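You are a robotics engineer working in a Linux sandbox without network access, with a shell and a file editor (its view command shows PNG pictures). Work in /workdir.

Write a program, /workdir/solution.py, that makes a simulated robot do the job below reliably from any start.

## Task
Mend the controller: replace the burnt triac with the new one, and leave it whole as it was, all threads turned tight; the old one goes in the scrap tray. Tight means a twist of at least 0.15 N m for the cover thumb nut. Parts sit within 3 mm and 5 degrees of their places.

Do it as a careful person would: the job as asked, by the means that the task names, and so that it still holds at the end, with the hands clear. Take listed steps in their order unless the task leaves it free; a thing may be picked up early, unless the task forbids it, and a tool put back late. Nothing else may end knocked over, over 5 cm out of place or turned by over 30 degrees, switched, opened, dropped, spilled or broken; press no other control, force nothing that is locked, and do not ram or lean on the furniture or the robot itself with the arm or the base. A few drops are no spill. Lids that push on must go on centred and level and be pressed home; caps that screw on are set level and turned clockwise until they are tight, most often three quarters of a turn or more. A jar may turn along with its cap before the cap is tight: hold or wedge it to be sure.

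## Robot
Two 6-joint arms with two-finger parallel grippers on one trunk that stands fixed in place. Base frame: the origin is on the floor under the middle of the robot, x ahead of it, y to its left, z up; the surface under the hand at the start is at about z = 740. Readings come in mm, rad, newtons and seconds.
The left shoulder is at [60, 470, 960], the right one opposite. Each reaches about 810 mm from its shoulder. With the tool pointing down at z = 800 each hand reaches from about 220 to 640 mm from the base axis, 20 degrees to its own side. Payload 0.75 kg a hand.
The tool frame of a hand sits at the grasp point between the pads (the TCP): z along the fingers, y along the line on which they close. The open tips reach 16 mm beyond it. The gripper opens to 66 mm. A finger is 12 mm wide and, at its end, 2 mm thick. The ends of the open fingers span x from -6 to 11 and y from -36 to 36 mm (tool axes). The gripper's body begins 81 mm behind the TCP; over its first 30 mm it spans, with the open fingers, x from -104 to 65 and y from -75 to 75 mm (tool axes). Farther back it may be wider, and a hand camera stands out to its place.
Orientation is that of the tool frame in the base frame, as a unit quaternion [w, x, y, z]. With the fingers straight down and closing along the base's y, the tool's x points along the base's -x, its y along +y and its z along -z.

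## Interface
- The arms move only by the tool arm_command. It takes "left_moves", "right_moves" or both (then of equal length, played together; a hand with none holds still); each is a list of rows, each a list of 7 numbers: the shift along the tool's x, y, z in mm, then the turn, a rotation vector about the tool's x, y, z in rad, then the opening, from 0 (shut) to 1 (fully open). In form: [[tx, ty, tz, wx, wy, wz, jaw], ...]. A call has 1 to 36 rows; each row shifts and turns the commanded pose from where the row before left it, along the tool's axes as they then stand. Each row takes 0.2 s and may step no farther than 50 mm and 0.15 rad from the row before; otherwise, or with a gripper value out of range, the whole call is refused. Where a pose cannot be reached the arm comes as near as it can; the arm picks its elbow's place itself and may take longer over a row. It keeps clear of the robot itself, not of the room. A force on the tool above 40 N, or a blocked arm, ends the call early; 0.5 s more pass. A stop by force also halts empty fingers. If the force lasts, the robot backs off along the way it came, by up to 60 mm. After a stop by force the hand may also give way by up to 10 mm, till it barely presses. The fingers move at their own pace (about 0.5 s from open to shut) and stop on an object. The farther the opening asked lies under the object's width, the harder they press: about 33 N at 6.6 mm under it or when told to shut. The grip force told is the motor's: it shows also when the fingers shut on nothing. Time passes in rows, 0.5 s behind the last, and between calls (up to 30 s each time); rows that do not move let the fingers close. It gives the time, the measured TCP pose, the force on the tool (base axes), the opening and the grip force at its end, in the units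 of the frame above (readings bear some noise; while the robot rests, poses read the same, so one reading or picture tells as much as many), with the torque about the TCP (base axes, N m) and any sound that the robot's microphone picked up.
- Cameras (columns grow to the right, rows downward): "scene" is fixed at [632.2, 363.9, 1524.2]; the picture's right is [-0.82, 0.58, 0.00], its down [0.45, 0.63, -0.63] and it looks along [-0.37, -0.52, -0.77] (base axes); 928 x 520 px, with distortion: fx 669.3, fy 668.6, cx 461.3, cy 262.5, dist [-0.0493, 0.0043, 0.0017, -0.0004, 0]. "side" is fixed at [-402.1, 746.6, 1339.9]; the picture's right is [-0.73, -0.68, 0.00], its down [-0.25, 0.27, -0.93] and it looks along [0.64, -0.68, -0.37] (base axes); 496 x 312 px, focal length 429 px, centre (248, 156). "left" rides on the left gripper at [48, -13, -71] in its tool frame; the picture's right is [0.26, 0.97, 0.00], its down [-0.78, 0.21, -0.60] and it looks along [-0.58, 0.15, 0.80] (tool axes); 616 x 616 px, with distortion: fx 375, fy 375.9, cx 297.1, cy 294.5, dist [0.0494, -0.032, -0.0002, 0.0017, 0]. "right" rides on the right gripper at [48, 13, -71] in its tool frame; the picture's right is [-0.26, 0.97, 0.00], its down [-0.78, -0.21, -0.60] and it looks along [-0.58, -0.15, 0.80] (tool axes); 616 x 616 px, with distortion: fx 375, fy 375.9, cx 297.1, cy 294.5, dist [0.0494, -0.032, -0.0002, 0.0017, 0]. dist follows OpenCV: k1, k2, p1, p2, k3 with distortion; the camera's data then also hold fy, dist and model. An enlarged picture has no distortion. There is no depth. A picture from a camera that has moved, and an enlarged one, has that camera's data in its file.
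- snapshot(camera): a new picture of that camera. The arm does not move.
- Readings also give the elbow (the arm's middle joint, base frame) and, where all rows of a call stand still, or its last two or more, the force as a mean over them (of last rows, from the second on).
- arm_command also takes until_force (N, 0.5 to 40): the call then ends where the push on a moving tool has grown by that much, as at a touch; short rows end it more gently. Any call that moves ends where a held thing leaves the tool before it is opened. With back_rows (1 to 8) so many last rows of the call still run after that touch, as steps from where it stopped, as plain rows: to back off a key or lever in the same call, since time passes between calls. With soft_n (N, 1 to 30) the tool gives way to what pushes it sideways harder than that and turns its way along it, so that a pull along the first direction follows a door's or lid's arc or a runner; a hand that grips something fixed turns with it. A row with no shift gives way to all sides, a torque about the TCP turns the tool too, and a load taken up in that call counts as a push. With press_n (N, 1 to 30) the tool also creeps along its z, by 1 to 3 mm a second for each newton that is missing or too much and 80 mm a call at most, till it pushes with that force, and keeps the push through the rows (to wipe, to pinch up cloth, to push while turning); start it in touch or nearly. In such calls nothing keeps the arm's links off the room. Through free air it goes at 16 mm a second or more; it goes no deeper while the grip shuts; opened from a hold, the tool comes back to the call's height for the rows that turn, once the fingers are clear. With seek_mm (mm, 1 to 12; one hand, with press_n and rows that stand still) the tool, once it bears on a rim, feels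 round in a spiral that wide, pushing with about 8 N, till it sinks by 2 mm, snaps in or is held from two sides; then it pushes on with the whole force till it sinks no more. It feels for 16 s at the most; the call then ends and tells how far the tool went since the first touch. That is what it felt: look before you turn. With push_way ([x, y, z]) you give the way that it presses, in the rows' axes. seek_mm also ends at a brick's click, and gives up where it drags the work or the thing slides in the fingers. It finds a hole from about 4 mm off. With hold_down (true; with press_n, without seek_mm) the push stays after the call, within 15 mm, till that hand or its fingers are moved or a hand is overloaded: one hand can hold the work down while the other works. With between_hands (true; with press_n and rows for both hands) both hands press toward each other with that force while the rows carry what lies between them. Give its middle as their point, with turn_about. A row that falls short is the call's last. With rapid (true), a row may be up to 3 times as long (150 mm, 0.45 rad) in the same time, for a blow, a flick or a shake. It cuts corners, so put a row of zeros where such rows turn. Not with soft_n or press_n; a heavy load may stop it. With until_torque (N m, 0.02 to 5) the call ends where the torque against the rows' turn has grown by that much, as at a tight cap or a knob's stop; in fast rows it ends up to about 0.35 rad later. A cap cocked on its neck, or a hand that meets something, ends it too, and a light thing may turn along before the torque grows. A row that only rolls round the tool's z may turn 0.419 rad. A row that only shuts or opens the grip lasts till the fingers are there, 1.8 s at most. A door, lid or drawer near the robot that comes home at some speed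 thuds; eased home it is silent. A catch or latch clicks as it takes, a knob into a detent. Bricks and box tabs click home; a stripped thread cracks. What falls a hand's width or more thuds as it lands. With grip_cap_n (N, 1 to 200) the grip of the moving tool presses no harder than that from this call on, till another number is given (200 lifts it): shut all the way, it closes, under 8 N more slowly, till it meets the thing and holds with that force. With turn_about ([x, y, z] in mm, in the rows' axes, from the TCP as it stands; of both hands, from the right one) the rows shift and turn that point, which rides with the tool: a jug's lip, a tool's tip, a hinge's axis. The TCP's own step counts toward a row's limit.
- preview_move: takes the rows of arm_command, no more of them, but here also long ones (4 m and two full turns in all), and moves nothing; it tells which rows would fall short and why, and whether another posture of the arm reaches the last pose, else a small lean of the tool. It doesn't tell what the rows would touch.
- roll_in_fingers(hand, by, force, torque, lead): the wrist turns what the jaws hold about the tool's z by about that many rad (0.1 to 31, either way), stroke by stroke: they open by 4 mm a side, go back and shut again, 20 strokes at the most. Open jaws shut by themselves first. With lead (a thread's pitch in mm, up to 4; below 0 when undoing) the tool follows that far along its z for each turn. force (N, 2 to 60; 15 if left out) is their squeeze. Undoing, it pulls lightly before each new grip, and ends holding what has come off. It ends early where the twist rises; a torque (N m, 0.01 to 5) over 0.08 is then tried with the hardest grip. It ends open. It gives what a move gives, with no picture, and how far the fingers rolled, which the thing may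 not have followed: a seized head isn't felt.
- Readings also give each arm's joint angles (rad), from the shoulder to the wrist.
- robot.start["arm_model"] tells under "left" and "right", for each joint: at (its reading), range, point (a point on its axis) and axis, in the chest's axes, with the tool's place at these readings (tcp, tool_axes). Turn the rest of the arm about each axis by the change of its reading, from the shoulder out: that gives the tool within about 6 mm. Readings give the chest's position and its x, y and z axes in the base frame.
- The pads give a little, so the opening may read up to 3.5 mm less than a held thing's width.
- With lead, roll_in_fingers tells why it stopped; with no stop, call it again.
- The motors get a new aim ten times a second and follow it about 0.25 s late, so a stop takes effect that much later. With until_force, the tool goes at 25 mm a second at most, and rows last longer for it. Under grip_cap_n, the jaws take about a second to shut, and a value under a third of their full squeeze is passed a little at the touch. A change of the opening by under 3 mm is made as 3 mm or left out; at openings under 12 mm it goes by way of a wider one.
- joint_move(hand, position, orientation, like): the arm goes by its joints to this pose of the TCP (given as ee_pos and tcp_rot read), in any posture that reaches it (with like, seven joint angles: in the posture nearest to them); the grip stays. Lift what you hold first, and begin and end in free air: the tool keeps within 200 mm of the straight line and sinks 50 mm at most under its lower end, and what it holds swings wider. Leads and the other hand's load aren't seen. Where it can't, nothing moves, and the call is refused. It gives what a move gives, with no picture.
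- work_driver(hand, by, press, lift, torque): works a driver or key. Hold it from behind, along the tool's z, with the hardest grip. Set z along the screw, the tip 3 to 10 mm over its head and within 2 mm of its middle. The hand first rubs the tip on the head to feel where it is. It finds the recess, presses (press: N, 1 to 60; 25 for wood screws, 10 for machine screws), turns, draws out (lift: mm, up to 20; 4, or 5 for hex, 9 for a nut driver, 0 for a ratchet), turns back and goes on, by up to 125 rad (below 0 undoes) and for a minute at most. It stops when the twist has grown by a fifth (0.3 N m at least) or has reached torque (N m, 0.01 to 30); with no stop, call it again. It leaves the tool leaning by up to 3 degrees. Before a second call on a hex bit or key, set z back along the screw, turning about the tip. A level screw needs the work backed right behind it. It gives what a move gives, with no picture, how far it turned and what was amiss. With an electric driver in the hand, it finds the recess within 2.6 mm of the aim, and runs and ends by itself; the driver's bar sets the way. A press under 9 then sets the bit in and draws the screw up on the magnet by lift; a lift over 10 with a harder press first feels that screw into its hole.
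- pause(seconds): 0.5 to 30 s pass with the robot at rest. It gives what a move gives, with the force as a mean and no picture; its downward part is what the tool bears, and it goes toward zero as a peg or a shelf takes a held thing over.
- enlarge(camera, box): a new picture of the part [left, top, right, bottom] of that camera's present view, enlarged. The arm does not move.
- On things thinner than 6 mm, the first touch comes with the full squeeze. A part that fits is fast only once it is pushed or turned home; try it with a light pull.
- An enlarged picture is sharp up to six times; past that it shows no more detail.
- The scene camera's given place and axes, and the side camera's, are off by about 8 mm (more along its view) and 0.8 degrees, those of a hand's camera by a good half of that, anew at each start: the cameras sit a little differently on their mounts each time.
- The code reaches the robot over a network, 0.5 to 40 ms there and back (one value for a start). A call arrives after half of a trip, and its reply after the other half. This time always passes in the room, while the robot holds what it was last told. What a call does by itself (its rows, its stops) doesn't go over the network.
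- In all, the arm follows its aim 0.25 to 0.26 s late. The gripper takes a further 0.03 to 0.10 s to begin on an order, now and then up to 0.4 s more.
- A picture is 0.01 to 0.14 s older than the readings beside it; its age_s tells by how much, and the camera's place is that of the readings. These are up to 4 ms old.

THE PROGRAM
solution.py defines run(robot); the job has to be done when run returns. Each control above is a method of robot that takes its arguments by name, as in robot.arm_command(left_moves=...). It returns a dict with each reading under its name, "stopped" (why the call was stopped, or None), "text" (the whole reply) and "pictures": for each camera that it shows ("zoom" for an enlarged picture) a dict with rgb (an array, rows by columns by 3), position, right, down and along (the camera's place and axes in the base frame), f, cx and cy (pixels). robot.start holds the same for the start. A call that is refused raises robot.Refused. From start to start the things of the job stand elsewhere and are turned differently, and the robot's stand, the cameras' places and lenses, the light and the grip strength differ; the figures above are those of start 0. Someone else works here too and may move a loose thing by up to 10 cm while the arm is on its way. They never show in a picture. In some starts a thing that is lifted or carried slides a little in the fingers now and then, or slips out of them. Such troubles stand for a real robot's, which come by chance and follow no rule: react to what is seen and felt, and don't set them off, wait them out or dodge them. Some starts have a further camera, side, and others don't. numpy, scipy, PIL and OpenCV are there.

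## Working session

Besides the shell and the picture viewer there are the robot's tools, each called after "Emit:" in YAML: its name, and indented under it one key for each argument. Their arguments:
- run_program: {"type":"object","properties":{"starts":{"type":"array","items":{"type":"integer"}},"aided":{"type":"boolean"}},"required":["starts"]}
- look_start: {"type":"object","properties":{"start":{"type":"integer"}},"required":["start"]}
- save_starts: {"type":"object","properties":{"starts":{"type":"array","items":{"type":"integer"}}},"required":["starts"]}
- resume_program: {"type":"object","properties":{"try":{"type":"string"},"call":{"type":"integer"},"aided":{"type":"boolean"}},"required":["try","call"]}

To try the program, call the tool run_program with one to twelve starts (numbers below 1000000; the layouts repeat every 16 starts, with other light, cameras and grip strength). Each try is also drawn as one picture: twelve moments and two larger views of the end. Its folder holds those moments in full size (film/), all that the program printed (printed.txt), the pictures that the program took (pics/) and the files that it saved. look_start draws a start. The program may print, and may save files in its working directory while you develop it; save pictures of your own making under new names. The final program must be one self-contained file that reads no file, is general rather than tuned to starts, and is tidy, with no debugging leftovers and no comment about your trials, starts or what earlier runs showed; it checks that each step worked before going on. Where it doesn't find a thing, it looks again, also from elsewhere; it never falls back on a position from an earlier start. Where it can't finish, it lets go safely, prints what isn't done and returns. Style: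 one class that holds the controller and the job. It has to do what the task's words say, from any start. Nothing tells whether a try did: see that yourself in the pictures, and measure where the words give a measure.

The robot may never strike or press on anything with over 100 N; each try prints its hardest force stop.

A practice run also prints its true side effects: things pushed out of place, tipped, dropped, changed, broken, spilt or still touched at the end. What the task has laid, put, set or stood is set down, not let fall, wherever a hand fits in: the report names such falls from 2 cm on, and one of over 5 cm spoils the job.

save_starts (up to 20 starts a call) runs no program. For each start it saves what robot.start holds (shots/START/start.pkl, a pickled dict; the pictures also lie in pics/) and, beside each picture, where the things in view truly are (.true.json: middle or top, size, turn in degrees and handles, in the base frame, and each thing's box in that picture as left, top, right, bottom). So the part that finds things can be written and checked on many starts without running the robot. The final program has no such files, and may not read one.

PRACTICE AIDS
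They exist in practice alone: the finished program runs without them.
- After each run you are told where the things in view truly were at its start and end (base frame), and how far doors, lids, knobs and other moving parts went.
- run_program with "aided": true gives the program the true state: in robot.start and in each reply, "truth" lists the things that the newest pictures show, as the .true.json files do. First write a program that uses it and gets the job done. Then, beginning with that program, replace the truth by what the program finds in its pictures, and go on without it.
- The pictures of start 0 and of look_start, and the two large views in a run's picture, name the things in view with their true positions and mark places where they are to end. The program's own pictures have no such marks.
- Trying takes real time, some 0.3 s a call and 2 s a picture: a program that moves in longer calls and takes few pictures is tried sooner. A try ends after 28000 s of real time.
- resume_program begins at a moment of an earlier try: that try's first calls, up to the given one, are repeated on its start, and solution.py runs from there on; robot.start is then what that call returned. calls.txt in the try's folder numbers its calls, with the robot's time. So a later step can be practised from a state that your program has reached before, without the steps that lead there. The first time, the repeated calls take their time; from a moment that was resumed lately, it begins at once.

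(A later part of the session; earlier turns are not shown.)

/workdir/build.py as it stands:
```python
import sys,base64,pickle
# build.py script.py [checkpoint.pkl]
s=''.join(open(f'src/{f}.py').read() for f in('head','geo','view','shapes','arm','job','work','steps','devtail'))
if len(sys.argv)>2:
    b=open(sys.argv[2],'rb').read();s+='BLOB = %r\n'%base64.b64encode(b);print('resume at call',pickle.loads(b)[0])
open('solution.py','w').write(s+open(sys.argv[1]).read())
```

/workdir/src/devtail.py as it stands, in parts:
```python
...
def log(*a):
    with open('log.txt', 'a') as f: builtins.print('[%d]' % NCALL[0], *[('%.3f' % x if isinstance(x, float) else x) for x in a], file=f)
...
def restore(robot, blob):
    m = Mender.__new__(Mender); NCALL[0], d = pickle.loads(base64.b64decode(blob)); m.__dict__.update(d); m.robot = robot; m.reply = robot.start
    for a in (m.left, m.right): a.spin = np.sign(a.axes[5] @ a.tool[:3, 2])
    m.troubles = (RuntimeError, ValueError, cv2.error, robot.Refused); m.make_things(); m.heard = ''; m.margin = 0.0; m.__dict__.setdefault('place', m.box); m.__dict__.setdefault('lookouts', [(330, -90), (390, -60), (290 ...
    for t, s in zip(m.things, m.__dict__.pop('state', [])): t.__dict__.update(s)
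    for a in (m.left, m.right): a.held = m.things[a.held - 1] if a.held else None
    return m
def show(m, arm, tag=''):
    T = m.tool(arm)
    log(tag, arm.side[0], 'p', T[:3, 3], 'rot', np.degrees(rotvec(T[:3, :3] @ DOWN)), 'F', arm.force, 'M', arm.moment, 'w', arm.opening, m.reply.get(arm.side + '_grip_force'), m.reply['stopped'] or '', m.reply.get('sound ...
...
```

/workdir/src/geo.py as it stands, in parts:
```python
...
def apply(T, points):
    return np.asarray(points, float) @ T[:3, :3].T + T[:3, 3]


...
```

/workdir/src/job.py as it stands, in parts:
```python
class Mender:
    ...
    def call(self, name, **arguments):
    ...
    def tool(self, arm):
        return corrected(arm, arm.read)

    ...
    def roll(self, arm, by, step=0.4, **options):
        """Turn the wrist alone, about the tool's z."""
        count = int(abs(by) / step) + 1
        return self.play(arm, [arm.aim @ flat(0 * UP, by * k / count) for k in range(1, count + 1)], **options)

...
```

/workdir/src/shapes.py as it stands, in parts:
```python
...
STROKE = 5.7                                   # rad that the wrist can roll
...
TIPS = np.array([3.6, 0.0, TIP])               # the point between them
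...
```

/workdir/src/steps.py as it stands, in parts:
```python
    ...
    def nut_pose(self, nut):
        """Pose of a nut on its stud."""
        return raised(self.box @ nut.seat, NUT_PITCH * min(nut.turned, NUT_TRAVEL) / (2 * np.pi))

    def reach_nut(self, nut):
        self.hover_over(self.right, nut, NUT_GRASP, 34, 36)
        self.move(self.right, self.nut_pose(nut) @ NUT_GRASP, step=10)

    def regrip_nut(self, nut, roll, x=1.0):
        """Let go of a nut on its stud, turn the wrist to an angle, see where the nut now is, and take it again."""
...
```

Emit:
run_program:
  starts: [107,112,113,114,115,116,117,118,119,120,121,122]
  aided: true

```text
start 107: the program ran to its end; ended at 835 s after 661 calls; force stops 0; side effects: none; picture: runs/041_start107/film.png
truly, at the start (base frame, mm): cream cover middle [444.0, -47.0, 790.0], turned -90.0 degrees; triac middle [307.0, 110.0, 759.0], turned -100.0 degrees; cover thumb nut middle [444.0, 19.0, 801.0], turned -90.0 degrees; cover thumb nut middle [444.0, -113.0, 801.0], turned -90.0 degrees; black controller knob middle [444.0, -73.0, 807.0], turned -90.0 degrees; scrap tray top [449.0, 158.0, 755.0], turned -90.0 degrees; scrap tray middle [449.0, 158.0, 760.0], turned -90.0 degrees; controller housing middle [444.0, -47.0, 781.0], turned -90.0 degrees; green project board middle [399.0, -47.0, 751.0], turned -90.0 degrees; controller leaflet middle [691.0, -39.0, 873.0], turned -80.0 degrees; blue t-shirt middle [603.0, 485.0, 786.0], its own corners (two of the hem, then the upper outer ends) [[560.0, 387.0, 742.0], [578.0, 418.0, 741.0], [642.0, 388.0, 770.0], [628.0, 389.0, 744.0]], the middle of its top edge [624.0, 543.0, 819.0], 12% lying open
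truly, at the end (base frame, mm): cream cover middle [440.0, -48.0, 790.0], turned -89.0 degrees; triac middle [439.0, -19.0, 772.0], turned -90.0 degrees; cover thumb nut middle [438.0, 17.0, 801.0], turned -70.0 degrees; cover thumb nut middle [440.0, -115.0, 801.0], turned -87.0 degrees; black controller knob middle [440.0, -75.0, 807.0], turned -89.0 degrees; burnt triac middle [451.0, 157.0, 766.0], turned -89.0 degrees; scrap tray top [449.0, 159.0, 755.0], turned -90.0 degrees; scrap tray middle [449.0, 159.0, 760.0], turned -90.0 degrees; controller housing middle [439.0, -49.0, 781.0], turned -89.0 degrees; green project board middle [400.0, -46.0, 751.0], turned -90.0 degrees; blue t-shirt middle [603.0, 485.0, 786.0], its own corners (two of the hem, then the upper outer ends) [[560.0, 387.0, 742.0], [578.0, 418.0, 741.0], [642.0, 388.0, 770.0], [628.0, 389.0, 744.0]], the middle of its top edge [624.0, 543.0, 819.0], 12% lying open; controller leaflet middle [691.0, -39.0, 873.0], turned -80.0 degrees
[661] ALL DONE

start 112: the program ran to its end; ended at 839 s after 658 calls; force stops 0; side effects: none; picture: runs/041_start112/film.png
truly, at the start (base frame, mm): cream cover middle [444.0, -97.0, 790.0], turned -90.0 degrees; triac middle [312.0, 59.0, 759.0], turned 140.0 degrees; cover thumb nut middle [444.0, -31.0, 801.0], turned -90.0 degrees; cover thumb nut middle [444.0, -163.0, 801.0], turned -90.0 degrees; black controller knob middle [444.0, -123.0, 807.0], turned -90.0 degrees; scrap tray top [412.0, 108.0, 755.0], turned -8.0 degrees; controller housing middle [444.0, -97.0, 781.0], turned -90.0 degrees; green project board middle [399.0, -97.0, 751.0], turned -90.0 degrees; controller leaflet middle [648.0, -118.0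, 873.0], turned -90.0 degrees; scrap tray middle [412.0, 108.0, 760.0], turned -8.0 degrees
truly, at the end (base frame, mm): cream cover middle [441.0, -101.0, 790.0], turned -90.0 degrees; triac middle [441.0, -72.0, 772.0], turned -90.0 degrees; cover thumb nut middle [441.0, -36.0, 801.0], turned -113.0 degrees; cover thumb nut middle [441.0, -168.0, 801.0], turned -66.0 degrees; black controller knob middle [441.0, -128.0, 807.0], turned -90.0 degrees; burnt triac middle [413.0, 107.0, 766.0], turned -90.0 degrees; scrap tray top [412.0, 108.0, 755.0], turned -8.0 degrees; scrap tray middle [412.0, 108.0, 760.0], turned -8.0 degrees; controller housing middle [441.0, -102.0, 781.0], turned -90.0 degrees; green project board middle [400.0, -96.0, 751.0], turned -90.0 degrees; controller leaflet middle [648.0, -118.0, 873.0], turned -90.0 degrees; blue t-shirt middle [603.0, 434.0, 786.0], its own corners (two of the hem, then the upper outer ends) [[561.0, 336.0, 742.0], [579.0, 368.0, 741.0], [642.0, 337.0, 770.0], [629.0, 338.0, 744.0]], the middle of its top edge [624.0, 493.0, 819.0], 12% lying open
[658] ALL DONE

start 113: the program ran to its end; ended at 1006 s after 798 calls; force stops 0; side effects: none; picture: runs/041_start113/film.png
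truly, at the start (base frame, mm): cream cover middle [494.0, -97.0, 790.0], turned -90.0 degrees; triac middle [372.0, 55.0, 759.0], turned 120.0 degrees; cover thumb nut middle [494.0, -31.0, 801.0], turned -90.0 degrees; cover thumb nut middle [494.0, -163.0, 801.0], turned -90.0 degrees; black controller knob middle [494.0, -123.0, 807.0], turned -90.0 degrees; scrap tray top [454.0, 115.0, 755.0], turned 86.0 degrees; green project board middle [449.0, -97.0, 751.0], turned -90.0 degrees; controller housing middle [494.0, -97.0, 781.0], turned -90.0 degrees; scrap tray middle [454.0, 115.0, 760.0], turned 86.0 degrees
truly, at the end (base frame, mm): cream cover middle [487.0, -97.0, 790.0], turned -89.0 degrees; triac middle [486.0, -68.0, 772.0], turned -89.0 degrees; cover thumb nut middle [485.0, -32.0, 801.0], turned -91.0 degrees; cover thumb nut middle [488.0, -164.0, 801.0], turned -1.0 degrees; black controller knob middle [487.0, -124.0, 807.0], turned -77.0 degrees; burnt triac middle [457.0, 113.0, 766.0], turned -93.0 degrees; scrap tray top [454.0, 115.0, 755.0], turned 86.0 degrees; scrap tray middle [454.0, 115.0, 760.0], turned 86.0 degrees; green project board middle [450.0, -97.0, 751.0], turned -90.0 degrees; controller housing middle [487.0, -98.0, 781.0], turned -89.0 degrees; blue t-shirt middle [653.0, 434.0, 786.0], its own corners (two of the hem, then the upper outer ends) [[611.0, 336.0, 742.0], [629.0, 368.0, 741.0], [692.0, 337.0, 770.0], [679.0, 338.0, 744.0]], the middle of its top edge [674.0, 493.0, 819.0], 12% lying open
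[419] Trouble: the cover does not go over the studs.
[423] Trouble: the cover has slipped out of the fingers.
[501] Trouble: the right nut has slipped out of the fingers.
[798] ALL DONE

start 114: the program ran to its end; ended at 835 s after 663 calls; force stops 0; side effects: none; picture: runs/041_start114/film.png
truly, at the start (base frame, mm): cream cover middle [444.0, -47.0, 790.0], turned -90.0 degrees; triac middle [292.0, 87.0, 759.0], turned -49.0 degrees; cover thumb nut middle [444.0, 19.0, 801.0], turned -90.0 degrees; cover thumb nut middle [444.0, -113.0, 801.0], turned -90.0 degrees; black controller knob middle [444.0, -73.0, 807.0], turned -90.0 degrees; scrap tray top [449.0, 158.0, 755.0], turned -90.0 degrees; scrap tray middle [449.0, 158.0, 760.0], turned -90.0 degrees; controller housing middle [444.0, -47.0, 781.0], turned -90.0 degrees; green project board middle [399.0, -47.0, 751.0], turned -90.0 degrees; controller leaflet middle [705.0, -39.0, 873.0], turned -81.0 degrees
truly, at the end (base frame, mm): cream cover middle [442.0, -49.0, 790.0], turned -90.0 degrees; triac middle [441.0, -20.0, 772.0], turned -90.0 degrees; cover thumb nut middle [441.0, 16.0, 801.0], turned -79.0 degrees; cover thumb nut middle [441.0, -116.0, 801.0], turned -112.0 degrees; black controller knob middle [441.0, -76.0, 807.0], turned -89.0 degrees; burnt triac middle [448.0, 158.0, 766.0], turned -90.0 degrees; scrap tray top [449.0, 158.0, 755.0], turned -90.0 degrees; scrap tray middle [449.0, 158.0, 760.0], turned -90.0 degrees; controller housing middle [441.0, -50.0, 781.0], turned -90.0 degrees; green project board middle [400.0, -46.0, 751.0], turned -90.0 degrees; blue t-shirt middle [603.0, 484.0, 786.0], its own corners (two of the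 hem, then the upper outer ends) [[561.0, 386.0, 742.0], [579.0, 418.0, 741.0], [642.0, 387.0, 770.0], [629.0, 388.0, 744.0]], the middle of its top edge [624.0, 543.0, 819.0], 12% lying open
[663] ALL DONE

start 115: the program ran to its end; ended at 967 s after 774 calls; force stops 0; side effects: none; picture: runs/041_start115/film.png
truly, at the start (base frame, mm): cream cover middle [444.0, -97.0, 790.0], turned -90.0 degrees; triac middle [303.0, 65.0, 759.0], turned 28.0 degrees; cover thumb nut middle [444.0, -31.0, 801.0], turned -90.0 degrees; cover thumb nut middle [444.0, -163.0, 801.0], turned -90.0 degrees; black controller knob middle [444.0, -123.0, 807.0], turned -90.0 degrees; scrap tray top [449.0, 108.0, 755.0], turned -90.0 degrees; scrap tray middle [449.0, 108.0, 760.0], turned -90.0 degrees; controller housing middle [444.0, -97.0, 781.0], turned -90.0 degrees; green project board middle [399.0, -97.0, 751.0], turned -90.0 degrees; controller leaflet middle [697.0, -98.0, 873.0], turned -95.0 degrees
truly, at the end (base frame, mm): cream cover middle [437.0, -99.0, 790.0], turned -89.0 degrees; triac middle [437.0, -69.0, 772.0], turned -89.0 degrees; cover thumb nut middle [436.0, -33.0, 801.0], turned -94.0 degrees; cover thumb nut middle [438.0, -165.0, 801.0], turned -71.0 degrees; black controller knob middle [438.0, -125.0, 807.0], turned -103.0 degrees; burnt triac middle [449.0, 107.0, 766.0], turned -91.0 degrees; scrap tray top [449.0, 109.0, 755.0], turned -90.0 degrees; scrap tray middle [449.0, 109.0, 760.0], turned -90.0 degrees; controller housing middle [437.0, -99.0, 781.0], turned -89.0 degrees; green project board middle [400.0, -96.0, 751.0], turned -90.0 degrees; blue t-shirt middle [603.0, 435.0, 786.0], its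 own corners (two of the hem, then the upper outer ends) [[560.0, 337.0, 742.0], [578.0, 368.0, 741.0], [642.0, 338.0, 770.0], [628.0, 339.0, 744.0]], the middle of its top edge [624.0, 493.0, 819.0], 12% lying open; controller leaflet middle [697.0, -98.0, 873.0], turned -95.0 degrees
[425] Trouble: the right nut has slipped out of the fingers.
[669] Trouble: something is in the way of the right fingers.
[700] Trouble: the knob does not snap in.
[774] ALL DONE

start 116: the program ran to its end; ended at 949 s after 755 calls; force stops 0; side effects: none; picture: runs/041_start116/film.png
truly, at the start (base frame, mm): cream cover middle [444.0, -97.0, 790.0], turned -90.0 degrees; triac middle [333.0, 64.0, 759.0], turned 139.0 degrees; cover thumb nut middle [444.0, -31.0, 801.0], turned -90.0 degrees; cover thumb nut middle [444.0, -163.0, 801.0], turned -90.0 degrees; black controller knob middle [444.0, -123.0, 807.0], turned -90.0 degrees; scrap tray top [493.0, 51.0, 755.0], turned -171.0 degrees; scrap tray middle [493.0, 51.0, 760.0], turned -171.0 degrees; controller housing middle [444.0, -97.0, 781.0], turned -90.0 degrees; green project board middle [399.0, -97.0, 751.0], turned -90.0 degrees; controller leaflet middle [705.0, -77.0, 873.0], turned -87.0 degrees
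truly, at the end (base frame, mm): cream cover middle [439.0, -101.0, 790.0], turned -90.0 degrees; triac middle [439.0, -71.0, 772.0], turned -90.0 degrees; cover thumb nut middle [439.0, -35.0, 801.0], turned -73.0 degrees; cover thumb nut middle [439.0, -167.0, 801.0], turned -63.0 degrees; black controller knob middle [439.0, -127.0, 807.0], turned -89.0 degrees; burnt triac middle [490.0, 49.0, 766.0], turned -90.0 degrees; scrap tray top [493.0, 51.0, 755.0], turned -171.0 degrees; controller housing middle [439.0, -101.0, 781.0], turned -90.0 degrees; green project board middle [400.0, -96.0, 751.0], turned -90.0 degrees; scrap tray middle [493.0, 51.0, 760.0], turned -171.0 degrees; controller leaflet middle [705.0, -77.0, 873.0], turned -87.0 degrees
[396] Trouble: the right nut is not where it was.
[436] Trouble: the right nut sits askew in the fingers.
[498] Trouble: the right nut is not where it was.
[755] ALL DONE

start 117: the program ran to its end; ended at 840 s after 653 calls; force stops 0; side effects: none; picture: runs/041_start117/film.png
truly, at the start (base frame, mm): cream cover middle [444.0, -47.0, 790.0], turned -90.0 degrees; triac middle [336.0, 100.0, 759.0], turned -79.0 degrees; cover thumb nut middle [444.0, 19.0, 801.0], turned -90.0 degrees; cover thumb nut middle [444.0, -113.0, 801.0], turned -90.0 degrees; black controller knob middle [444.0, -73.0, 807.0], turned -90.0 degrees; scrap tray top [427.0, 127.0, 755.0], turned -170.0 degrees; scrap tray middle [427.0, 127.0, 760.0], turned -170.0 degrees; controller housing middle [444.0, -47.0, 781.0], turned -90.0 degrees; green project board middle [399.0, -47.0, 751.0], turned -90.0 degrees; controller leaflet middle [735.0, -54.0, 873.0], turned -78.0 degrees; blue t-shirt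 middle [603.0, 484.0, 786.0], its own corners (two of the hem, then the upper outer ends) [[561.0, 386.0, 742.0], [579.0, 418.0, 741.0], [642.0, 387.0, 770.0], [629.0, 388.0, 744.0]], the middle of its top edge [624.0, 543.0, 819.0], 12% lying open
truly, at the end (base frame, mm): cream cover middle [441.0, -50.0, 790.0], turned -89.0 degrees; triac middle [440.0, -21.0, 772.0], turned -90.0 degrees; cover thumb nut middle [439.0, 15.0, 801.0], turned -98.0 degrees; cover thumb nut middle [440.0, -117.0, 801.0], turned -96.0 degrees; black controller knob middle [440.0, -77.0, 807.0], turned -74.0 degrees; burnt triac middle [429.0, 127.0, 766.0], turned -88.0 degrees; scrap tray top [427.0, 127.0, 755.0], turned -170.0 degrees; scrap tray middle [427.0, 127.0, 760.0], turned -170.0 degrees; controller housing middle [440.0, -51.0, 781.0], turned -90.0 degrees; green project board middle [400.0, -46.0, 751.0], turned -90.0 degrees; blue t-shirt middle [603.0, 484.0, 786.0], its own corners (two of the hem, then the upper outer ends) [[561.0, 386.0, 742.0], [579.0, 418.0, 741.0], [642.0, 387.0, 770.0], [629.0, 388.0, 744.0]], the middle of its top edge [624.0, 543.0, 819.0], 12% lying open
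[485] Trouble: the controller is not where it was.
[653] ALL DONE

start 118: the program ran to its end; ended at 872 s after 686 calls; force stops 0; side effects: none; picture: runs/041_start118/film.png
truly, at the start (base frame, mm): cream cover middle [394.0, -47.0, 790.0], turned -90.0 degrees; triac middle [307.0, 161.0, 759.0], turned 17.0 degrees; cover thumb nut middle [394.0, 19.0, 801.0], turned -90.0 degrees; cover thumb nut middle [394.0, -113.0, 801.0], turned -90.0 degrees; black controller knob middle [394.0, -73.0, 807.0], turned -90.0 degrees; scrap tray top [407.0, 110.0, 755.0], turned 165.0 degrees; controller housing middle [394.0, -47.0, 781.0], turned -90.0 degrees; green project board middle [349.0, -47.0, 751.0], turned -90.0 degrees; controller leaflet middle [594.0, -51.0, 873.0], turned -88.0 degrees; scrap tray middle [407.0, 110.0, 760.0], turned 165.0 degrees
truly, at the end (base frame, mm): cream cover middle [388.0, -50.0, 790.0], turned -89.0 degrees; triac middle [387.0, -21.0, 772.0], turned -89.0 degrees; cover thumb nut middle [387.0, 15.0, 801.0], turned -101.0 degrees; cover thumb nut middle [388.0, -117.0, 801.0], turned -81.0 degrees; black controller knob middle [388.0, -77.0, 807.0], turned -89.0 degrees; burnt triac middle [409.0, 110.0, 766.0], turned -89.0 degrees; scrap tray top [407.0, 110.0, 755.0], turned 165.0 degrees; scrap tray middle [407.0, 110.0, 760.0], turned 165.0 degrees; controller housing middle [388.0, -51.0, 781.0], turned -89.0 degrees; green project board middle [350.0, -46.0, 751.0], turned -90.0 degrees; controller leaflet middle [594.0, -51.0, 873.0], turned -88.0 degrees; blue t-shirt middle [553.0, 485.0, 786.0], its own corners (two of the hem, then the upper outer ends) [[510.0, 387.0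, 742.0], [528.0, 418.0, 741.0], [592.0, 388.0, 770.0], [578.0, 389.0, 744.0]], the middle of its top edge [574.0, 543.0, 819.0], 12% lying open
[266] Trouble: the cover has slipped out of the fingers.
[686] ALL DONE

start 119: the program ran to its end; ended at 848 s after 678 calls; force stops 0; side effects: none; picture: runs/041_start119/film.png
truly, at the start (base frame, mm): cream cover middle [444.0, -47.0, 790.0], turned -90.0 degrees; triac middle [292.0, 121.0, 759.0], turned -110.0 degrees; cover thumb nut middle [444.0, 19.0, 801.0], turned -90.0 degrees; cover thumb nut middle [444.0, -113.0, 801.0], turned -90.0 degrees; black controller knob middle [444.0, -73.0, 807.0], turned -90.0 degrees; scrap tray top [478.0, 117.0, 755.0], turned 125.0 degrees; scrap tray middle [478.0, 117.0, 760.0], turned 125.0 degrees; controller housing middle [444.0, -47.0, 781.0], turned -90.0 degrees; green project board middle [399.0, -47.0, 751.0], turned -90.0 degrees; controller leaflet middle [668.0, -34.0, 873.0], turned -92.0 degrees
truly, at the end (base frame, mm): cream cover middle [439.0, -49.0, 790.0], turned -89.0 degrees; triac middle [438.0, -20.0, 772.0], turned -89.0 degrees; cover thumb nut middle [437.0, 16.0, 801.0], turned -5.0 degrees; cover thumb nut middle [439.0, -116.0, 801.0], turned -62.0 degrees; black controller knob middle [439.0, -76.0, 807.0], turned -89.0 degrees; burnt triac middle [480.0, 119.0, 766.0], turned -91.0 degrees; scrap tray top [478.0, 117.0, 755.0], turned 125.0 degrees; scrap tray middle [478.0, 117.0, 760.0], turned 125.0 degrees; controller housing middle [438.0, -50.0, 781.0], turned -89.0 degrees; green project board middle [400.0, -46.0, 751.0], turned -90.0 degrees; blue t-shirt middle [603.0, 485.0, 786.0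], its own corners (two of the hem, then the upper outer ends) [[560.0, 387.0, 742.0], [578.0, 418.0, 741.0], [642.0, 388.0, 770.0], [628.0, 389.0, 744.0]], the middle of its top edge [624.0, 543.0, 819.0], 12% lying open; controller leaflet middle [668.0, -34.0, 873.0], turned -92.0 degrees
[515] Trouble: the left nut is not where it was.
[678] ALL DONE

start 120: the program ran to its end; ended at 850 s after 662 calls; force stops 0; side effects: none; picture: runs/041_start120/film.png
truly, at the start (base frame, mm): cream cover middle [444.0, -97.0, 790.0], turned -90.0 degrees; triac middle [301.0, 94.0, 759.0], turned -178.0 degrees; cover thumb nut middle [444.0, -31.0, 801.0], turned -90.0 degrees; cover thumb nut middle [444.0, -163.0, 801.0], turned -90.0 degrees; black controller knob middle [444.0, -123.0, 807.0], turned -90.0 degrees; scrap tray top [407.0, 101.0, 755.0], turned 23.0 degrees; scrap tray middle [407.0, 101.0, 760.0], turned 23.0 degrees; controller housing middle [444.0, -97.0, 781.0], turned -90.0 degrees; green project board middle [399.0, -97.0, 751.0], turned -90.0 degrees
truly, at the end (base frame, mm): cream cover middle [441.0, -101.0, 790.0], turned -90.0 degrees; triac middle [440.0, -72.0, 772.0], turned -90.0 degrees; cover thumb nut middle [440.0, -36.0, 801.0], turned -83.0 degrees; cover thumb nut middle [441.0, -168.0, 801.0], turned -79.0 degrees; black controller knob middle [440.0, -128.0, 807.0], turned -90.0 degrees; burnt triac middle [408.0, 100.0, 766.0], turned -92.0 degrees; scrap tray top [407.0, 101.0, 755.0], turned 23.0 degrees; scrap tray middle [407.0, 101.0, 760.0], turned 23.0 degrees; controller housing middle [440.0, -102.0, 781.0], turned -90.0 degrees; green project board middle [400.0, -96.0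, 751.0], turned -90.0 degrees; controller leaflet middle [722.0, -104.0, 873.0], turned -91.0 degrees
[662] ALL DONE

start 121: the program ran to its end; ended at 408 s after 349 calls; force stops 1, the hardest at 40 N; side effects: none; picture: runs/041_start121/film.png
truly, at the start (base frame, mm): cream cover middle [444.0, -97.0, 790.0], turned -90.0 degrees; triac middle [309.0, 38.0, 759.0], turned -66.0 degrees; cover thumb nut middle [444.0, -31.0, 801.0], turned -90.0 degrees; cover thumb nut middle [444.0, -163.0, 801.0], turned -90.0 degrees; black controller knob middle [444.0, -123.0, 807.0], turned -90.0 degrees; scrap tray top [394.0, 75.0, 755.0], turned -13.0 degrees; controller housing middle [444.0, -97.0, 781.0], turned -90.0 degrees; green project board middle [399.0, -97.0, 751.0], turned -90.0 degrees; scrap tray middle [394.0, 75.0, 760.0], turned -13.0 degrees; controller leaflet middle [727.0, -96.0, 873.0], turned -91.0 degrees
truly, at the end (base frame, mm): cream cover middle [397.0, -99.0, 790.0], turned -96.0 degrees; triac middle [309.0, 38.0, 759.0], turned -66.0 degrees; cover thumb nut middle [403.0, -33.0, 801.0], turned -139.0 degrees; cover thumb nut middle [374.0, -296.0, 757.0], turned -80.0 degrees; black controller knob middle [365.0, -226.0, 760.0], turned -90.0 degrees; scrap tray top [394.0, 75.0, 755.0], turned -13.0 degrees; scrap tray middle [394.0, 75.0, 760.0], turned -13.0 degrees; controller housing middle [397.0, -99.0, 781.0], turned -96.0 degrees; green project board middle [399.0, -97.0, 751.0], turned -90.0 degrees; blue t-shirt middle [603.0, 434.0, 786.0], its own corners (two of the hem, then the upper outer ends) [[561.0, 336.0, 742.0], [579.0, 368.0, 741.0], [642.0, 337.0, 770.0], [629.0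, 338.0, 744.0]], the middle of its top edge [624.0, 493.0, 819.0], 12% lying open
[176] Trouble: the left nut is not between the fingers.
[200] Trouble: the left nut is not between the fingers.
[242] Trouble: the left nut is not between the fingers.
[266] Trouble: the left nut is not between the fingers.
[305] Trouble: the left nut is not between the fingers.
[342] Trouble: the left nut is not between the fingers.
[349] NOT DONE unscrew the left nut

start 122: the program ran to its end; ended at 844 s after 658 calls; force stops 0; side effects: none; picture: runs/041_start122/film.png
truly, at the start (base frame, mm): cream cover middle [444.0, -97.0, 790.0], turned -90.0 degrees; triac middle [354.0, 81.0, 759.0], turned 124.0 degrees; cover thumb nut middle [444.0, -31.0, 801.0], turned -90.0 degrees; cover thumb nut middle [444.0, -163.0, 801.0], turned -90.0 degrees; black controller knob middle [444.0, -123.0, 807.0], turned -90.0 degrees; scrap tray top [449.0, 108.0, 755.0], turned -90.0 degrees; scrap tray middle [449.0, 108.0, 760.0], turned -90.0 degrees; controller housing middle [444.0, -97.0, 781.0], turned -90.0 degrees; green project board middle [399.0, -97.0, 751.0], turned -90.0 degrees; controller leaflet middle [711.0, -108.0, 873.0], turned -84.0 degrees
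truly, at the end (base frame, mm): cream cover middle [440.0, -101.0, 790.0], turned -90.0 degrees; triac middle [440.0, -72.0, 772.0], turned -90.0 degrees; cover thumb nut middle [440.0, -36.0, 801.0], turned -71.0 degrees; cover thumb nut middle [440.0, -168.0, 801.0], turned -67.0 degrees; black controller knob middle [440.0, -128.0, 807.0], turned -89.0 degrees; burnt triac middle [449.0, 109.0, 766.0], turned -89.0 degrees; scrap tray top [449.0, 108.0, 755.0], turned -90.0 degrees; scrap tray middle [449.0, 108.0, 760.0], turned -90.0 degrees; controller housing middle [440.0, -102.0, 781.0], turned -90.0 degrees; green project board middle [400.0, -96.0, 751.0], turned -90.0 degrees; blue t-shirt middle [603.0, 434.0, 786.0], its own corners (two of the hem, then the upper outer ends) [[561.0, 336.0, 742.0], [579.0, 368.0, 741.0], [642.0, 337.0, 770.0], [629.0, 338.0, 744.0]], the middle of its top edge [624.0, 493.0, 819.0], 12% lying open; controller leaflet middle [711.0, -108.0, 873.0], turned -84.0 degrees
[658] ALL DONE
```

```bash
cd /workdir; sed -n '/===== 4 /,$p' runs/041_start121/log.txt | cut -c1-260 | grep -v "  spot\|controller?" | head -130
```

```text
[96] ===== 4 unscrew the right nut
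[98] controller 0.951 0.922 [ 0.29 -0.81 -0.04 -0.09 -0.13  0.1 ]
[100] controller 0.919 0.831 [-0.25 -0.65 -0.02 -0.1  -0.08 -0.  ]
[104] sight right nut 0.821 1.000 [ 0.31  1.57  0.53  0.04 -0.06 -0.  ]
[107] stroke -5.688 5.688 [-0.06 -0.09 -0.09] 22.800
[110] sight right nut 0.869 1.000 [-0.25  0.16  0.59  0.08 -0.   -0.  ]
[115] stroke -5.687 11.375 [-0.12 -0.05 -0.08] 22.800
[118] sight right nut 0.821 1.000 [-0.12 -0.29  0.51  0.04 -0.01 -0.  ]
[123] stroke -5.692 17.067 [-0.17  0.02 -0.04] 22.300
[126] sight right nut 0.798 1.000 [ 0.09  0.22  0.49  0.08 -0.05 -0.  ]
[129] stroke -5.688 22.755 [-0.17 -0.11 -0.06] 22.300
[132] sight right nut 0.845 1.000 [-0.24 -0.05  0.42  0.07 -0.02 -0.  ]
[136] stroke -5.688 28.443 [-0.11 -0.13 -0.06] 22.300
[139] sight right nut 0.821 1.000 [ 0.09  0.36  0.51  0.08 -0.04 -0.  ]
[142] stroke -5.692 34.135 [-0.21 -0.11 -0.04] 22.300
[145] sight right nut 0.762 1.000 [-0.59 -0.15  0.29  0.09 -0.06 -0.  ]
[149] stroke -5.688 39.823 [-0.05  0.   -0.01] 22.500
[153] comes off 0.882 0.114 [-2.2  -3.48  6.06]
[156] free? 91 0
[158] hold right nut 0.914 0.833 [-0.26  0.06 -0.43  0.16 -0.04 -0.01]
[160] put right nut [-0.06  0.3   1.08 -0.14  0.4  -0.25]
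[164] TRUTH [('cream cover', [397, -103, 790], -91, 0), ('triac', [309, 38, 759], -66, 90), ('cover thumb nu', [398, -37, 801], -91, 0), ('cover thumb nu', [374, -296, 757], -80, 0), ('black controll', [365, -226, 760], -90, 0), ('controller hou', [397, -103, 
[164] CHECKPOINT s05 t 197.300
[164] ===== 5 unscrew the left nut
[166] controller 0.960 0.899 [ 0.61 -1.22 -0.18 -0.11 -0.15 -0.6 ]
[168] controller 0.927 0.534 [ 0.41  0.57  0.27 -0.13 -0.13 -0.06]
[172] sight left nut 0.869 1.000 [-0.3   0.48  0.5   0.08 -0.02 -0.  ]
[176] !! stopped in row 6 (right hand): the held thing left the tool; the commanded  []
[176] stroke -2.162 2.162 [0.07 0.   0.  ] 0.000
[176] TROUBLE Trouble: the left nut is not between the fingers. ['<lambda>', 'unscrew', 'stroke', 'feel_nut']
[187] found left nut [397.76 -33.7  811.23] [-0. -0. -0.]
[190] controller 0.958 0.938 [ 0.38 -0.94 -0.08 -0.07 -0.07  0.17]
[192] controller 0.929 0.547 [ 0.48  0.18  0.24 -0.18 -0.16 -0.15]
[196] sight left nut 0.857 1.000 [-0.1   0.53 -0.11  0.06 -0.05  0.  ]
[200] !! stopped in row 6 (right hand): the force on the tool passed its limit at 40 []
[200] stroke -1.531 3.693 [0.08 0.02 0.04] 0.000
[200] TROUBLE Trouble: the left nut is not between the fingers. ['<lambda>', 'unscrew', 'stroke', 'feel_nut']
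[213] found knob [ 364.39 -224.61  760.85] [ 0.  0. -0.]
[217] found right nut [ 372.11 -294.27  759.56] [ 0. -0. -0.]
[221] found left nut [408.38 -35.48 803.39] [-0. -0. -0.]
[225] found new triac [307.28  39.29 757.64] [ 18.94 -88.55  18.94]
[228] controller 0.954 0.925 [ 0.38 -1.03 -0.13 -0.08 -0.11  0.16]
[230] controller 0.928 0.541 [ 0.71 -0.27  0.11 -0.19 -0.16 -0.2 ]
[234] sight left nut 0.881 1.000 [-0.67  0.77  0.12  0.1  -0.04  0.  ]
[242] !! stopped in row 4 (right hand): the held thing left the tool; the commanded  []
[242] stroke -1.405 5.098 [ 0.09 -0.04 -0.01] 0.000
[242] TROUBLE Trouble: the left nut is not between the fingers. ['<lambda>', 'unscrew', 'stroke', 'feel_nut']
[253] found left nut [404.45 -41.68 803.24] [-0. -0. -0.]
[256] controller 0.961 0.922 [ 0.41 -0.95 -0.07 -0.06 -0.16  0.19]
[258] controller 0.927 0.537 [ 0.52  0.15  0.3  -0.16 -0.11 -0.19]
[262] sight left nut 0.857 1.000 [-0.31  0.38 -0.42  0.08 -0.08  0.  ]
[266] !! stopped in row 7 (right hand): the held thing left the tool; the commanded  []
[266] stroke -2.423 7.521 [ 0.02 -0.03  0.08] 0.000
[266] TROUBLE Trouble: the left nut is not between the fingers. ['<lambda>', 'unscrew', 'stroke', 'feel_nut']
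[280] found knob [ 363.97 -224.55  760.7 ] [ 0.  0. -0.]
[284] found right nut [ 372.3  -294.12  759.51] [ 0. -0. -0.]
[288] found left nut [407.5  -37.88 811.39] [-0. -0. -0.]
[292] found new triac [307.55  39.03 757.88] [ 19.4  -88.47  19.4 ]
[295] controller 0.950 0.912 [ 0.44 -0.74 -0.17 -0.07 -0.09  0.18]
[297] controller 0.927 0.534 [ 0.28 -0.11  0.16 -0.16 -0.06 -0.16]
[301] sight left nut 0.821 1.000 [-0.17  0.28 -0.61  0.08 -0.08  0.  ]
[305] !! stopped in row 7 (right hand): the held thing left the tool; the commanded  []
[305] stroke -2.342 9.863 [0.02 0.   0.03] 0.000
[305] TROUBLE Trouble: the left nut is not between the fingers. ['<lambda>', 'unscrew', 'stroke', 'feel_nut']
[316] found left nut [417.53 -37.29 803.12] [ 0. -0. -0.]
[319] controller 0.957 0.912 [ 0.25 -1.51 -0.32 -0.09 -0.03  0.3 ]
[321] controller 1.000 0.834 [-0.09  0.75  0.15 -0.03 -0.35 -0.27]
[326] gripped 57.700
[327] carried [-3.72 -3.45  2.6  -0.99  0.83  0.23]
[332] controller 1.000 0.847 [ 0.02 -0.01  0.12  0.03 -0.27  0.04]
[332] slid [-3.82 -4.2  -0.05  0.    0.    0.39] [393.56 -99.62 750.8 ]
[334] controller 0.926 0.531 [ 0.52 -0.73 -0.05 -0.16 -0.09  0.06]
[338] sight left nut 0.881 1.000 [-0.08  0.96 -1.01  0.1  -0.12  0.  ]
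[342] !! stopped in row 7 (right hand): the held thing left the tool; the commanded  []
[342] stroke -2.440 12.303 [ 0.05 -0.03  0.03] 0.000
[342] TROUBLE Trouble: the left nut is not between the fingers. ['<lambda>', 'unscrew', 'stroke', 'feel_nut']
[343] TRUTH [('cream cover', [397, -99, 790], -96, 0), ('triac', [309, 38, 759], -66, 90), ('cover thumb nu', [403, -33, 801], -139, 0), ('cover thumb nu', [374, -296, 757], -80, 0), ('black controll', [365, -226, 760], -90, 0), ('controller hou', [397, -99, 7
[349] NOT DONE unscrew the left nut
```

```bash
cd /workdir; grep -h "short" runs/041_*/log.txt | cut -c1-140 | sort -k3 -n -r | head -50; grep -h short runs/041_*/log.txt | wc -l; sed -n '/===== 12 /,$p' runs/041_start117/log.txt | cut -c1-330
```

```text
[675] short 11.688 [-9.55  6.74  0.01] ['recover', 'find_controller', 'travel', 'move']
[674] short 8.435 [0.75 8.22 1.76] ['free_hands', 'withdraw', 'travel', 'move']
[30] short 7.955 [-7.63 -2.25  0.01] ['attempt', 'survey', 'calibrate_arm', 'move']
[274] short 7.570 [-0.95 -7.32 -1.69] ['put_down', 'carry', 'travel', 'move']
[616] short 7.236 [-0.76 -0.4  -7.19] ['line_up', 'carry', 'travel', 'move']
[662] short 6.843 [ 4.58 -4.99  0.95] ['take', 'close_on', 'settle', 'move']
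[677] short 6.812 [-4.09  4.9  -2.36] ['bring_near', 'look_over', 'travel', 'move']
[248] short 6.748 [-5.9  -2.75 -1.78] ['seems_free', 'carry', 'travel', 'move']
[250] short 6.543 [-5.41 -3.28 -1.65] ['put_down', 'carry', 'travel', 'move']
[661] short 6.406 [ 4.27 -3.77  2.93] ['fetch', 'take', 'close_on', 'move']
[715] short 6.352 [-2.92  2.53  5.04] ['free_hands', 'withdraw', 'travel', 'move']
[417] short 6.116 [-4.83 -3.6  -1.08] ['fetch', 'take', 'close_on', 'move']
[660] short 6.094 [-0.81  0.24 -6.04] ['finish', 'withdraw', 'travel', 'move']
13
[602] ===== 12 push the knob on
[604] controller 0.953 0.840 [-3.12  1.01  0.25 -0.17 -0.16 -3.17]
[604] plan knob 1.000 12.823
[606] sight knob 0.741 1.000 [ 0.33  0.04 -0.2   0.02  0.02  0.  ]
[614] gripped 31.000
[616] short 7.236 [-0.76 -0.4  -7.19] ['line_up', 'carry', 'travel', 'move']
[617] hold knob 0.891 0.790 [ 0.01 -0.1  -0.16  0.13 -0.03 -0.  ]
[618] farther 0.633 0.646 0.479
[618] controller 0.633 0.479 [-0.26  0.07  0.72  0.39 -0.18 -0.99]
[620] hold knob 0.844 0.790 [ 0.01  0.    0.    0.06 -0.03  0.  ]
[621] controller 0.707 0.433 [-0.09  0.44  0.23  0.39 -0.09 -0.01]
[624] lined up [-0.13 -0.24 17.59 -0.06  0.14 -0.03] [ 4.4  -0.1  17.61]
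[625] touch [ 0.15 -1.05  6.63 -0.1  -0.09 -0.03]
[626] felt [ 0.84 -0.43  0.92 -0.25  0.17 -0.49]
[628] !!  ['heard: snap']
[628] pushed 16 [ 1.12 -0.43 -0.34] [-2.8 -3.7 22.3]
[632] TRUTH [('cream cover', [385, -97, 790], -91, 0), ('triac', [385, -68, 772], -92, 0), ('cover thumb nu', [386, -32, 801], -100, 0), ('cover thumb nu', [383, -164, 801], -97, 0), ('black controll', [384, -124, 807], -76, 0), ('burnt triac', [429, 127, 766], -88, 0), ('controller hou', [384, -98, 781], -91, 0), ('green projec
[632] CHECKPOINT s13 t 812.800
[632] ===== 13 put the controller back
[636] controller 0.799 0.764 [ 1.4   0.41 -0.89 -0.12 -0.41  0.87]
[644] gripped 57.700
[645] carried [-4.12 -2.63  0.92 -0.97  0.51  0.45]
[650] controller 0.799 0.765 [ 0.04 -0.22  0.54 -0.14 -0.47  0.03]
[650] slid [-2.88 -3.76  0.01  0.    0.    0.48] [423.02 -39.38 750.37]
[653] TRUTH [('cream cover', [441, -50, 790], -89, 0), ('triac', [440, -21, 772], -90, 0), ('cover thumb nu', [439, 15, 801], -98, 0), ('cover thumb nu', [440, -117, 801], -96, 0), ('black controll', [440, -77, 807], -74, 0), ('burnt triac', [429, 127, 766], -88, 0), ('scrap tray', [427, 127, 760], -170, 0), ('controller hou', [
[653] CHECKPOINT s14 t 840.400
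[653] ALL DONE
```

View /workdir/runs/041_start121/film.png

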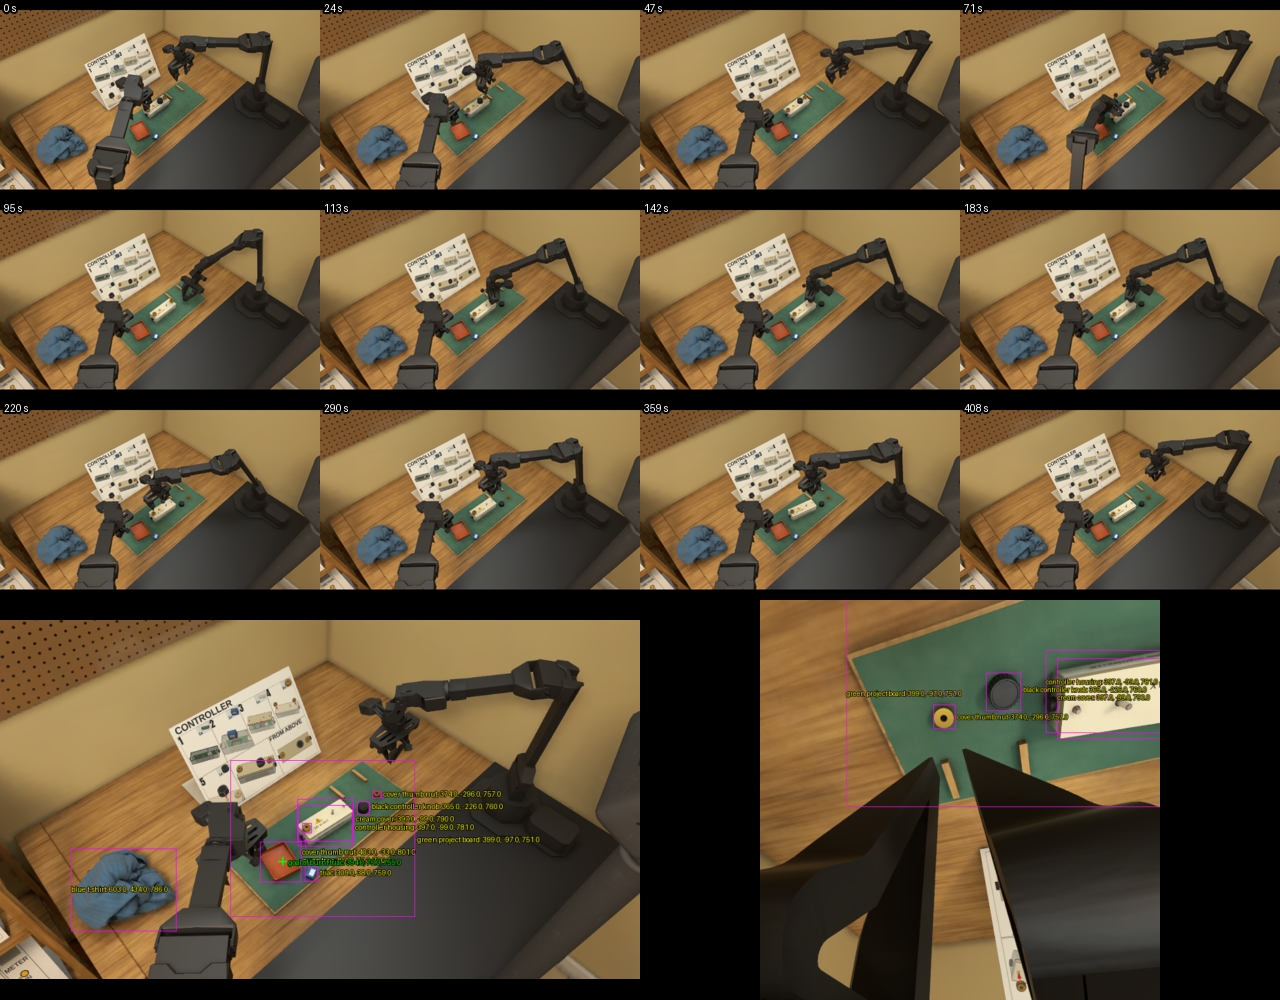

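```bash
cd /workdir; sed -n 1,60p runs/041_start121/log.txt | cut -c1-220 | grep -v "  spot\|controller?\|workplace"; grep -h "arm right" runs/041_*/log.txt | cut -c1-150; grep -h "camera right" runs/041_*/log.txt
```

```text
[0] ===== 0 find the controller
[6] camera left [ 2.9  -0.46  4.6 ] [ 3.58  0.82 -1.67] [1.   0.99 1.   0.98]
[12] camera right [2.66 1.04 3.23] [3.06 3.1  2.83] [1.   0.99 1.   1.  ]
[14] mat 1.000 0.500 [-0.33  0.17  0.14  0.    0.   -0.  ]
[28] arm right 7 [ 0.02  3.7  -8.01  7.94 12.81 -7.69 -0.    0.    0.    0.33  0.97  0.  ] rms [0.52 0.32 0.26 0.51 0.29 0.26] box [442.39 -95.43 750.85] 0.007
[39] arm left 5 [ -0.28  -6.05  -0.24  -1.56 -34.69 -29.08  -9.76   1.41  -1.19  -2.1    5.17   0.03] rms [0.25 0.49 0.72 0.3  0.64 0.04] box [442.39 -95.43 750.85] 0.007
[40] TRUTH [('cream cover', [444, -97, 790], -90, 0), ('triac', [309, 38, 759], -66, 90), ('cover thumb nu', [444, -31, 801], -90, 0), ('cover thumb nu', [444, -163, 801], -90, 0), ('black controll', [444, -123, 807], -9
[40] CHECKPOINT s01 t 38.400
[40] ===== 1 find the new triac and the tray
[43] found tray [391.28  76.6  759.92] [  0.    -0.   167.63]
[49] found new triac [307.28  39.62 757.62] [ 19.4  -88.47  19.4 ]
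[51] TRUTH [('cream cover', [444, -97, 790], -90, 0), ('triac', [309, 38, 759], -66, 90), ('cover thumb nu', [444, -31, 801], -90, 0), ('cover thumb nu', [444, -163, 801], -90, 0), ('black controll', [444, -123, 807], -9
[51] CHECKPOINT s02 t 47.100
[51] ===== 2 bring the controller within reach
[53] controller 0.906 0.814 [ 0.72  0.62 -0.38  0.06 -0.44 -0.14]
[59] gripped 57.700
[60] carried [-0.14 -5.76  0.23 -0.74  0.49 -0.11]
[65] controller 0.918 0.814 [-0.44 -0.11  0.42  0.06 -0.47 -0.05]
[65] slid [-0.79 -6.12  0.04  0.    0.   -0.21] [ 396.6  -101.55  750.89]
[66] TRUTH [('cream cover', [398, -103, 790], -90, 0), ('triac', [309, 38, 759], -66, 90), ('cover thumb nu', [398, -37, 801], -90, 0), ('cover thumb nu', [398, -169, 801], -90, 0), ('black controll', [398, -129, 807], -
[66] CHECKPOINT s03 t 64.100
[66] ===== 3 pull the knob off
[69] controller 0.876 0.499 [ 0.11 -2.02  0.76 -0.11  0.    0.14]
[74] controller 0.731 0.728 [ 0.55  2.29 -1.12  0.07 -0.26 -0.27]
[78] gripped 32.400
[81] !!  ['heard: pop']
[81] pulled 6 4.420 [-0.1 -3.1 -4.2] 32.400
[86] controller 0.931 0.570 [-0.11 -0.47  0.27 -0.04 -0.45  0.06]
[88] free? 54 0
[90] hold knob 0.871 0.756 [-0.21 -0.19 -3.21 -0.13  0.32 -0.05]
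[92] put knob [-0.79  0.23  0.16  0.46 -0.08  0.29]
[96] TRUTH [('cream cover', [398, -104, 790], -90, 0), ('triac', [309, 38, 759], -66, 90), ('cover thumb nu', [398, -38, 801], -90, 0), ('cover thumb nu', [398, -170, 801], -90, 0), ('black controll', [365, -226, 760], -
[96] CHECKPOINT s04 t 101.000
[96] ===== 4 unscrew the right nut
[98] controller 0.951 0.922 [ 0.29 -0.81 -0.04 -0.09 -0.13  0.1 ]
[100] controller 0.919 0.831 [-0.25 -0.65 -0.02 -0.1  -0.08 -0.  ]
[104] sight right nut 0.821 1.000 [ 0.31  1.57  0.53  0.04 -0.06 -0.  ]
[28] arm right 7 [-0.01 -4.36 -9.26 47.76 33.84 -0.84  0.    0.    0.    9.58 10.73 -0.  ] rms [0.42 0.45 0.16 0.4  0.85 0.19] box [432.91 -38.2  752.
[28] arm right 7 [  0.02  -3.61  -1.22 -31.21  -7.92  21.54   0.     0.     0.     5.11   8.4    0.  ] rms [0.38 0.57 0.29 0.31 0.33 0.15] box [ 449.1
[28] arm right 6 [  0.04  -0.3   -2.12  30.82 -19.25 -17.13  -0.     0.     0.02   1.41   2.94   0.  ] rms [0.67 0.67 0.58 0.71 0.51 0.47] box [493.52
[28] arm right 7 [ -0.01  -0.73  -0.01  -9.04   1.76 -67.42   0.    -0.     0.     2.86   3.87  -0.  ] rms [0.42 0.37 0.18 0.22 0.3  0.1 ] box [444.39
[28] arm right 7 [  0.02   0.08  -6.05  50.72 -39.5  -17.41  -0.     0.     0.     4.72   4.52   0.  ] rms [0.31 0.38 0.37 0.76 0.4  0.16] box [445.91
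[28] arm right 6 [  0.07  -1.87  -4.99 -13.14  27.21  14.29  -0.     0.     0.02  -5.62   0.05   0.01] rms [1.65 1.43 0.62 1.01 0.67 0.86] box [441.62
[28] arm right 6 [  0.02  -5.24   6.23  64.25  39.86 -29.48  -0.     0.     0.01   2.11   1.64   0.  ] rms [0.22 0.28 0.38 0.28 0.4  0.29] box [425.89
[28] arm right 7 [  0.01  -5.87  -6.53  74.68 -41.74   9.    -0.     0.    -0.     4.27   6.57   0.  ] rms [0.4  0.56 0.25 0.21 0.35 0.15] box [393.97
[28] arm right 7 [  0.04  -7.97  -6.81  40.26  19.81 -24.93  -0.     0.     0.02  -4.99   1.44   0.  ] rms [1.41 1.2  0.69 0.94 0.7  1.03] box [436.26
[28] arm right 7 [  0.01   4.68  -8.14  -2.91  -8.4  -23.5   -0.     0.     0.     0.23   3.4    0.  ] rms [0.29 0.68 0.34 0.35 0.32 0.16] box [447.36
[28] arm right 7 [ 0.02  3.7  -8.01  7.94 12.81 -7.69 -0.    0.    0.    0.33  0.97  0.  ] rms [0.52 0.32 0.26 0.51 0.29 0.26] box [442.39 -95.43 750.
[28] arm right 7 [  0.02   1.95  -5.71 -13.81 -33.66 -54.45  -0.     0.     0.    -0.99  -0.16   0.  ] rms [0.37 0.42 0.3  0.4  0.3  0.21] box [453.43
[12] camera right [ 0.94 -3.1  -1.19] [-4.21  1.4  -3.01] [1.   0.99 1.   0.98]
[12] camera right [ 1.08 -2.35 -2.26] [ 0.19  3.46 -2.14] [1.   0.99 1.   1.  ]
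[12] camera right [-2.73 -3.6   5.86] [ 5.72 -0.36  3.27] [1. 1. 1. 1.]
[12] camera right [ 2.   -2.27  4.63] [-4.32  1.94 -0.02] [1. 1. 1. 1.]
[12] camera right [ 3.28 -2.13  2.07] [-2.27 -1.87  5.8 ] [1.   0.97 1.   0.98]
[12] camera right [-0.09 -1.84  2.17] [ 4.24  2.13 -0.74] [0.77 0.99 1.   0.96]
[12] camera right [-11.27   0.95   7.5 ] [ 0.49 -3.64  4.62] [1.   1.   0.96 0.98]
[12] camera right [ 0.45 -0.44  6.55] [-0.84  4.38  3.04] [1. 1. 1. 1.]
[12] camera right [ 4.09 -5.02 -1.31] [2.86 3.96 3.37] [0.99 1.   1.   1.  ]
[12] camera right [-1.66 -2.03 -3.44] [-1.58  0.16  3.03] [1. 1. 1. 1.]
[12] camera right [2.66 1.04 3.23] [3.06 3.1  2.83] [1.   0.99 1.   1.  ]
[12] camera right [ 0.25 -0.13 -2.52] [ 1.61  0.83 -2.89] [1.   0.99 1.   1.  ]
```

```bash
cd /workdir; cat > t4.py <<'EOF'
def nuts(m):
    r = m.call('snapshot', camera='right')
    return [(t['name'][-4:], [int(v) for v in t['centre']], int(t['yaw'])) for t in r.get('truth') or [] if ('nut' in t['name'] and t['centre'][2] > 780) or 'hous' in t['name']]
def run(robot):
    m = restore(robot, BLOB)
    arm, nut = m.right, m.nuts[1]
    m.reach_nut(nut)
    m.regrip_nut(nut, STROKE / 2)
    show(m, arm, 'start'); log(nuts(m), m.nut_pose(nut)[:3, 3], apply(m.tool(arm), TIPS))
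    for k in range(22):
        m.roll(arm, -0.12)
        show(m, arm, '%.2f' % arm.q[5]); log('      ', nuts(m))
        if arm.opening < 15: break
EOF
python3 build.py t4.py runs/041_start121/ck_s05.pkl
```

```text
resume at call 164
```

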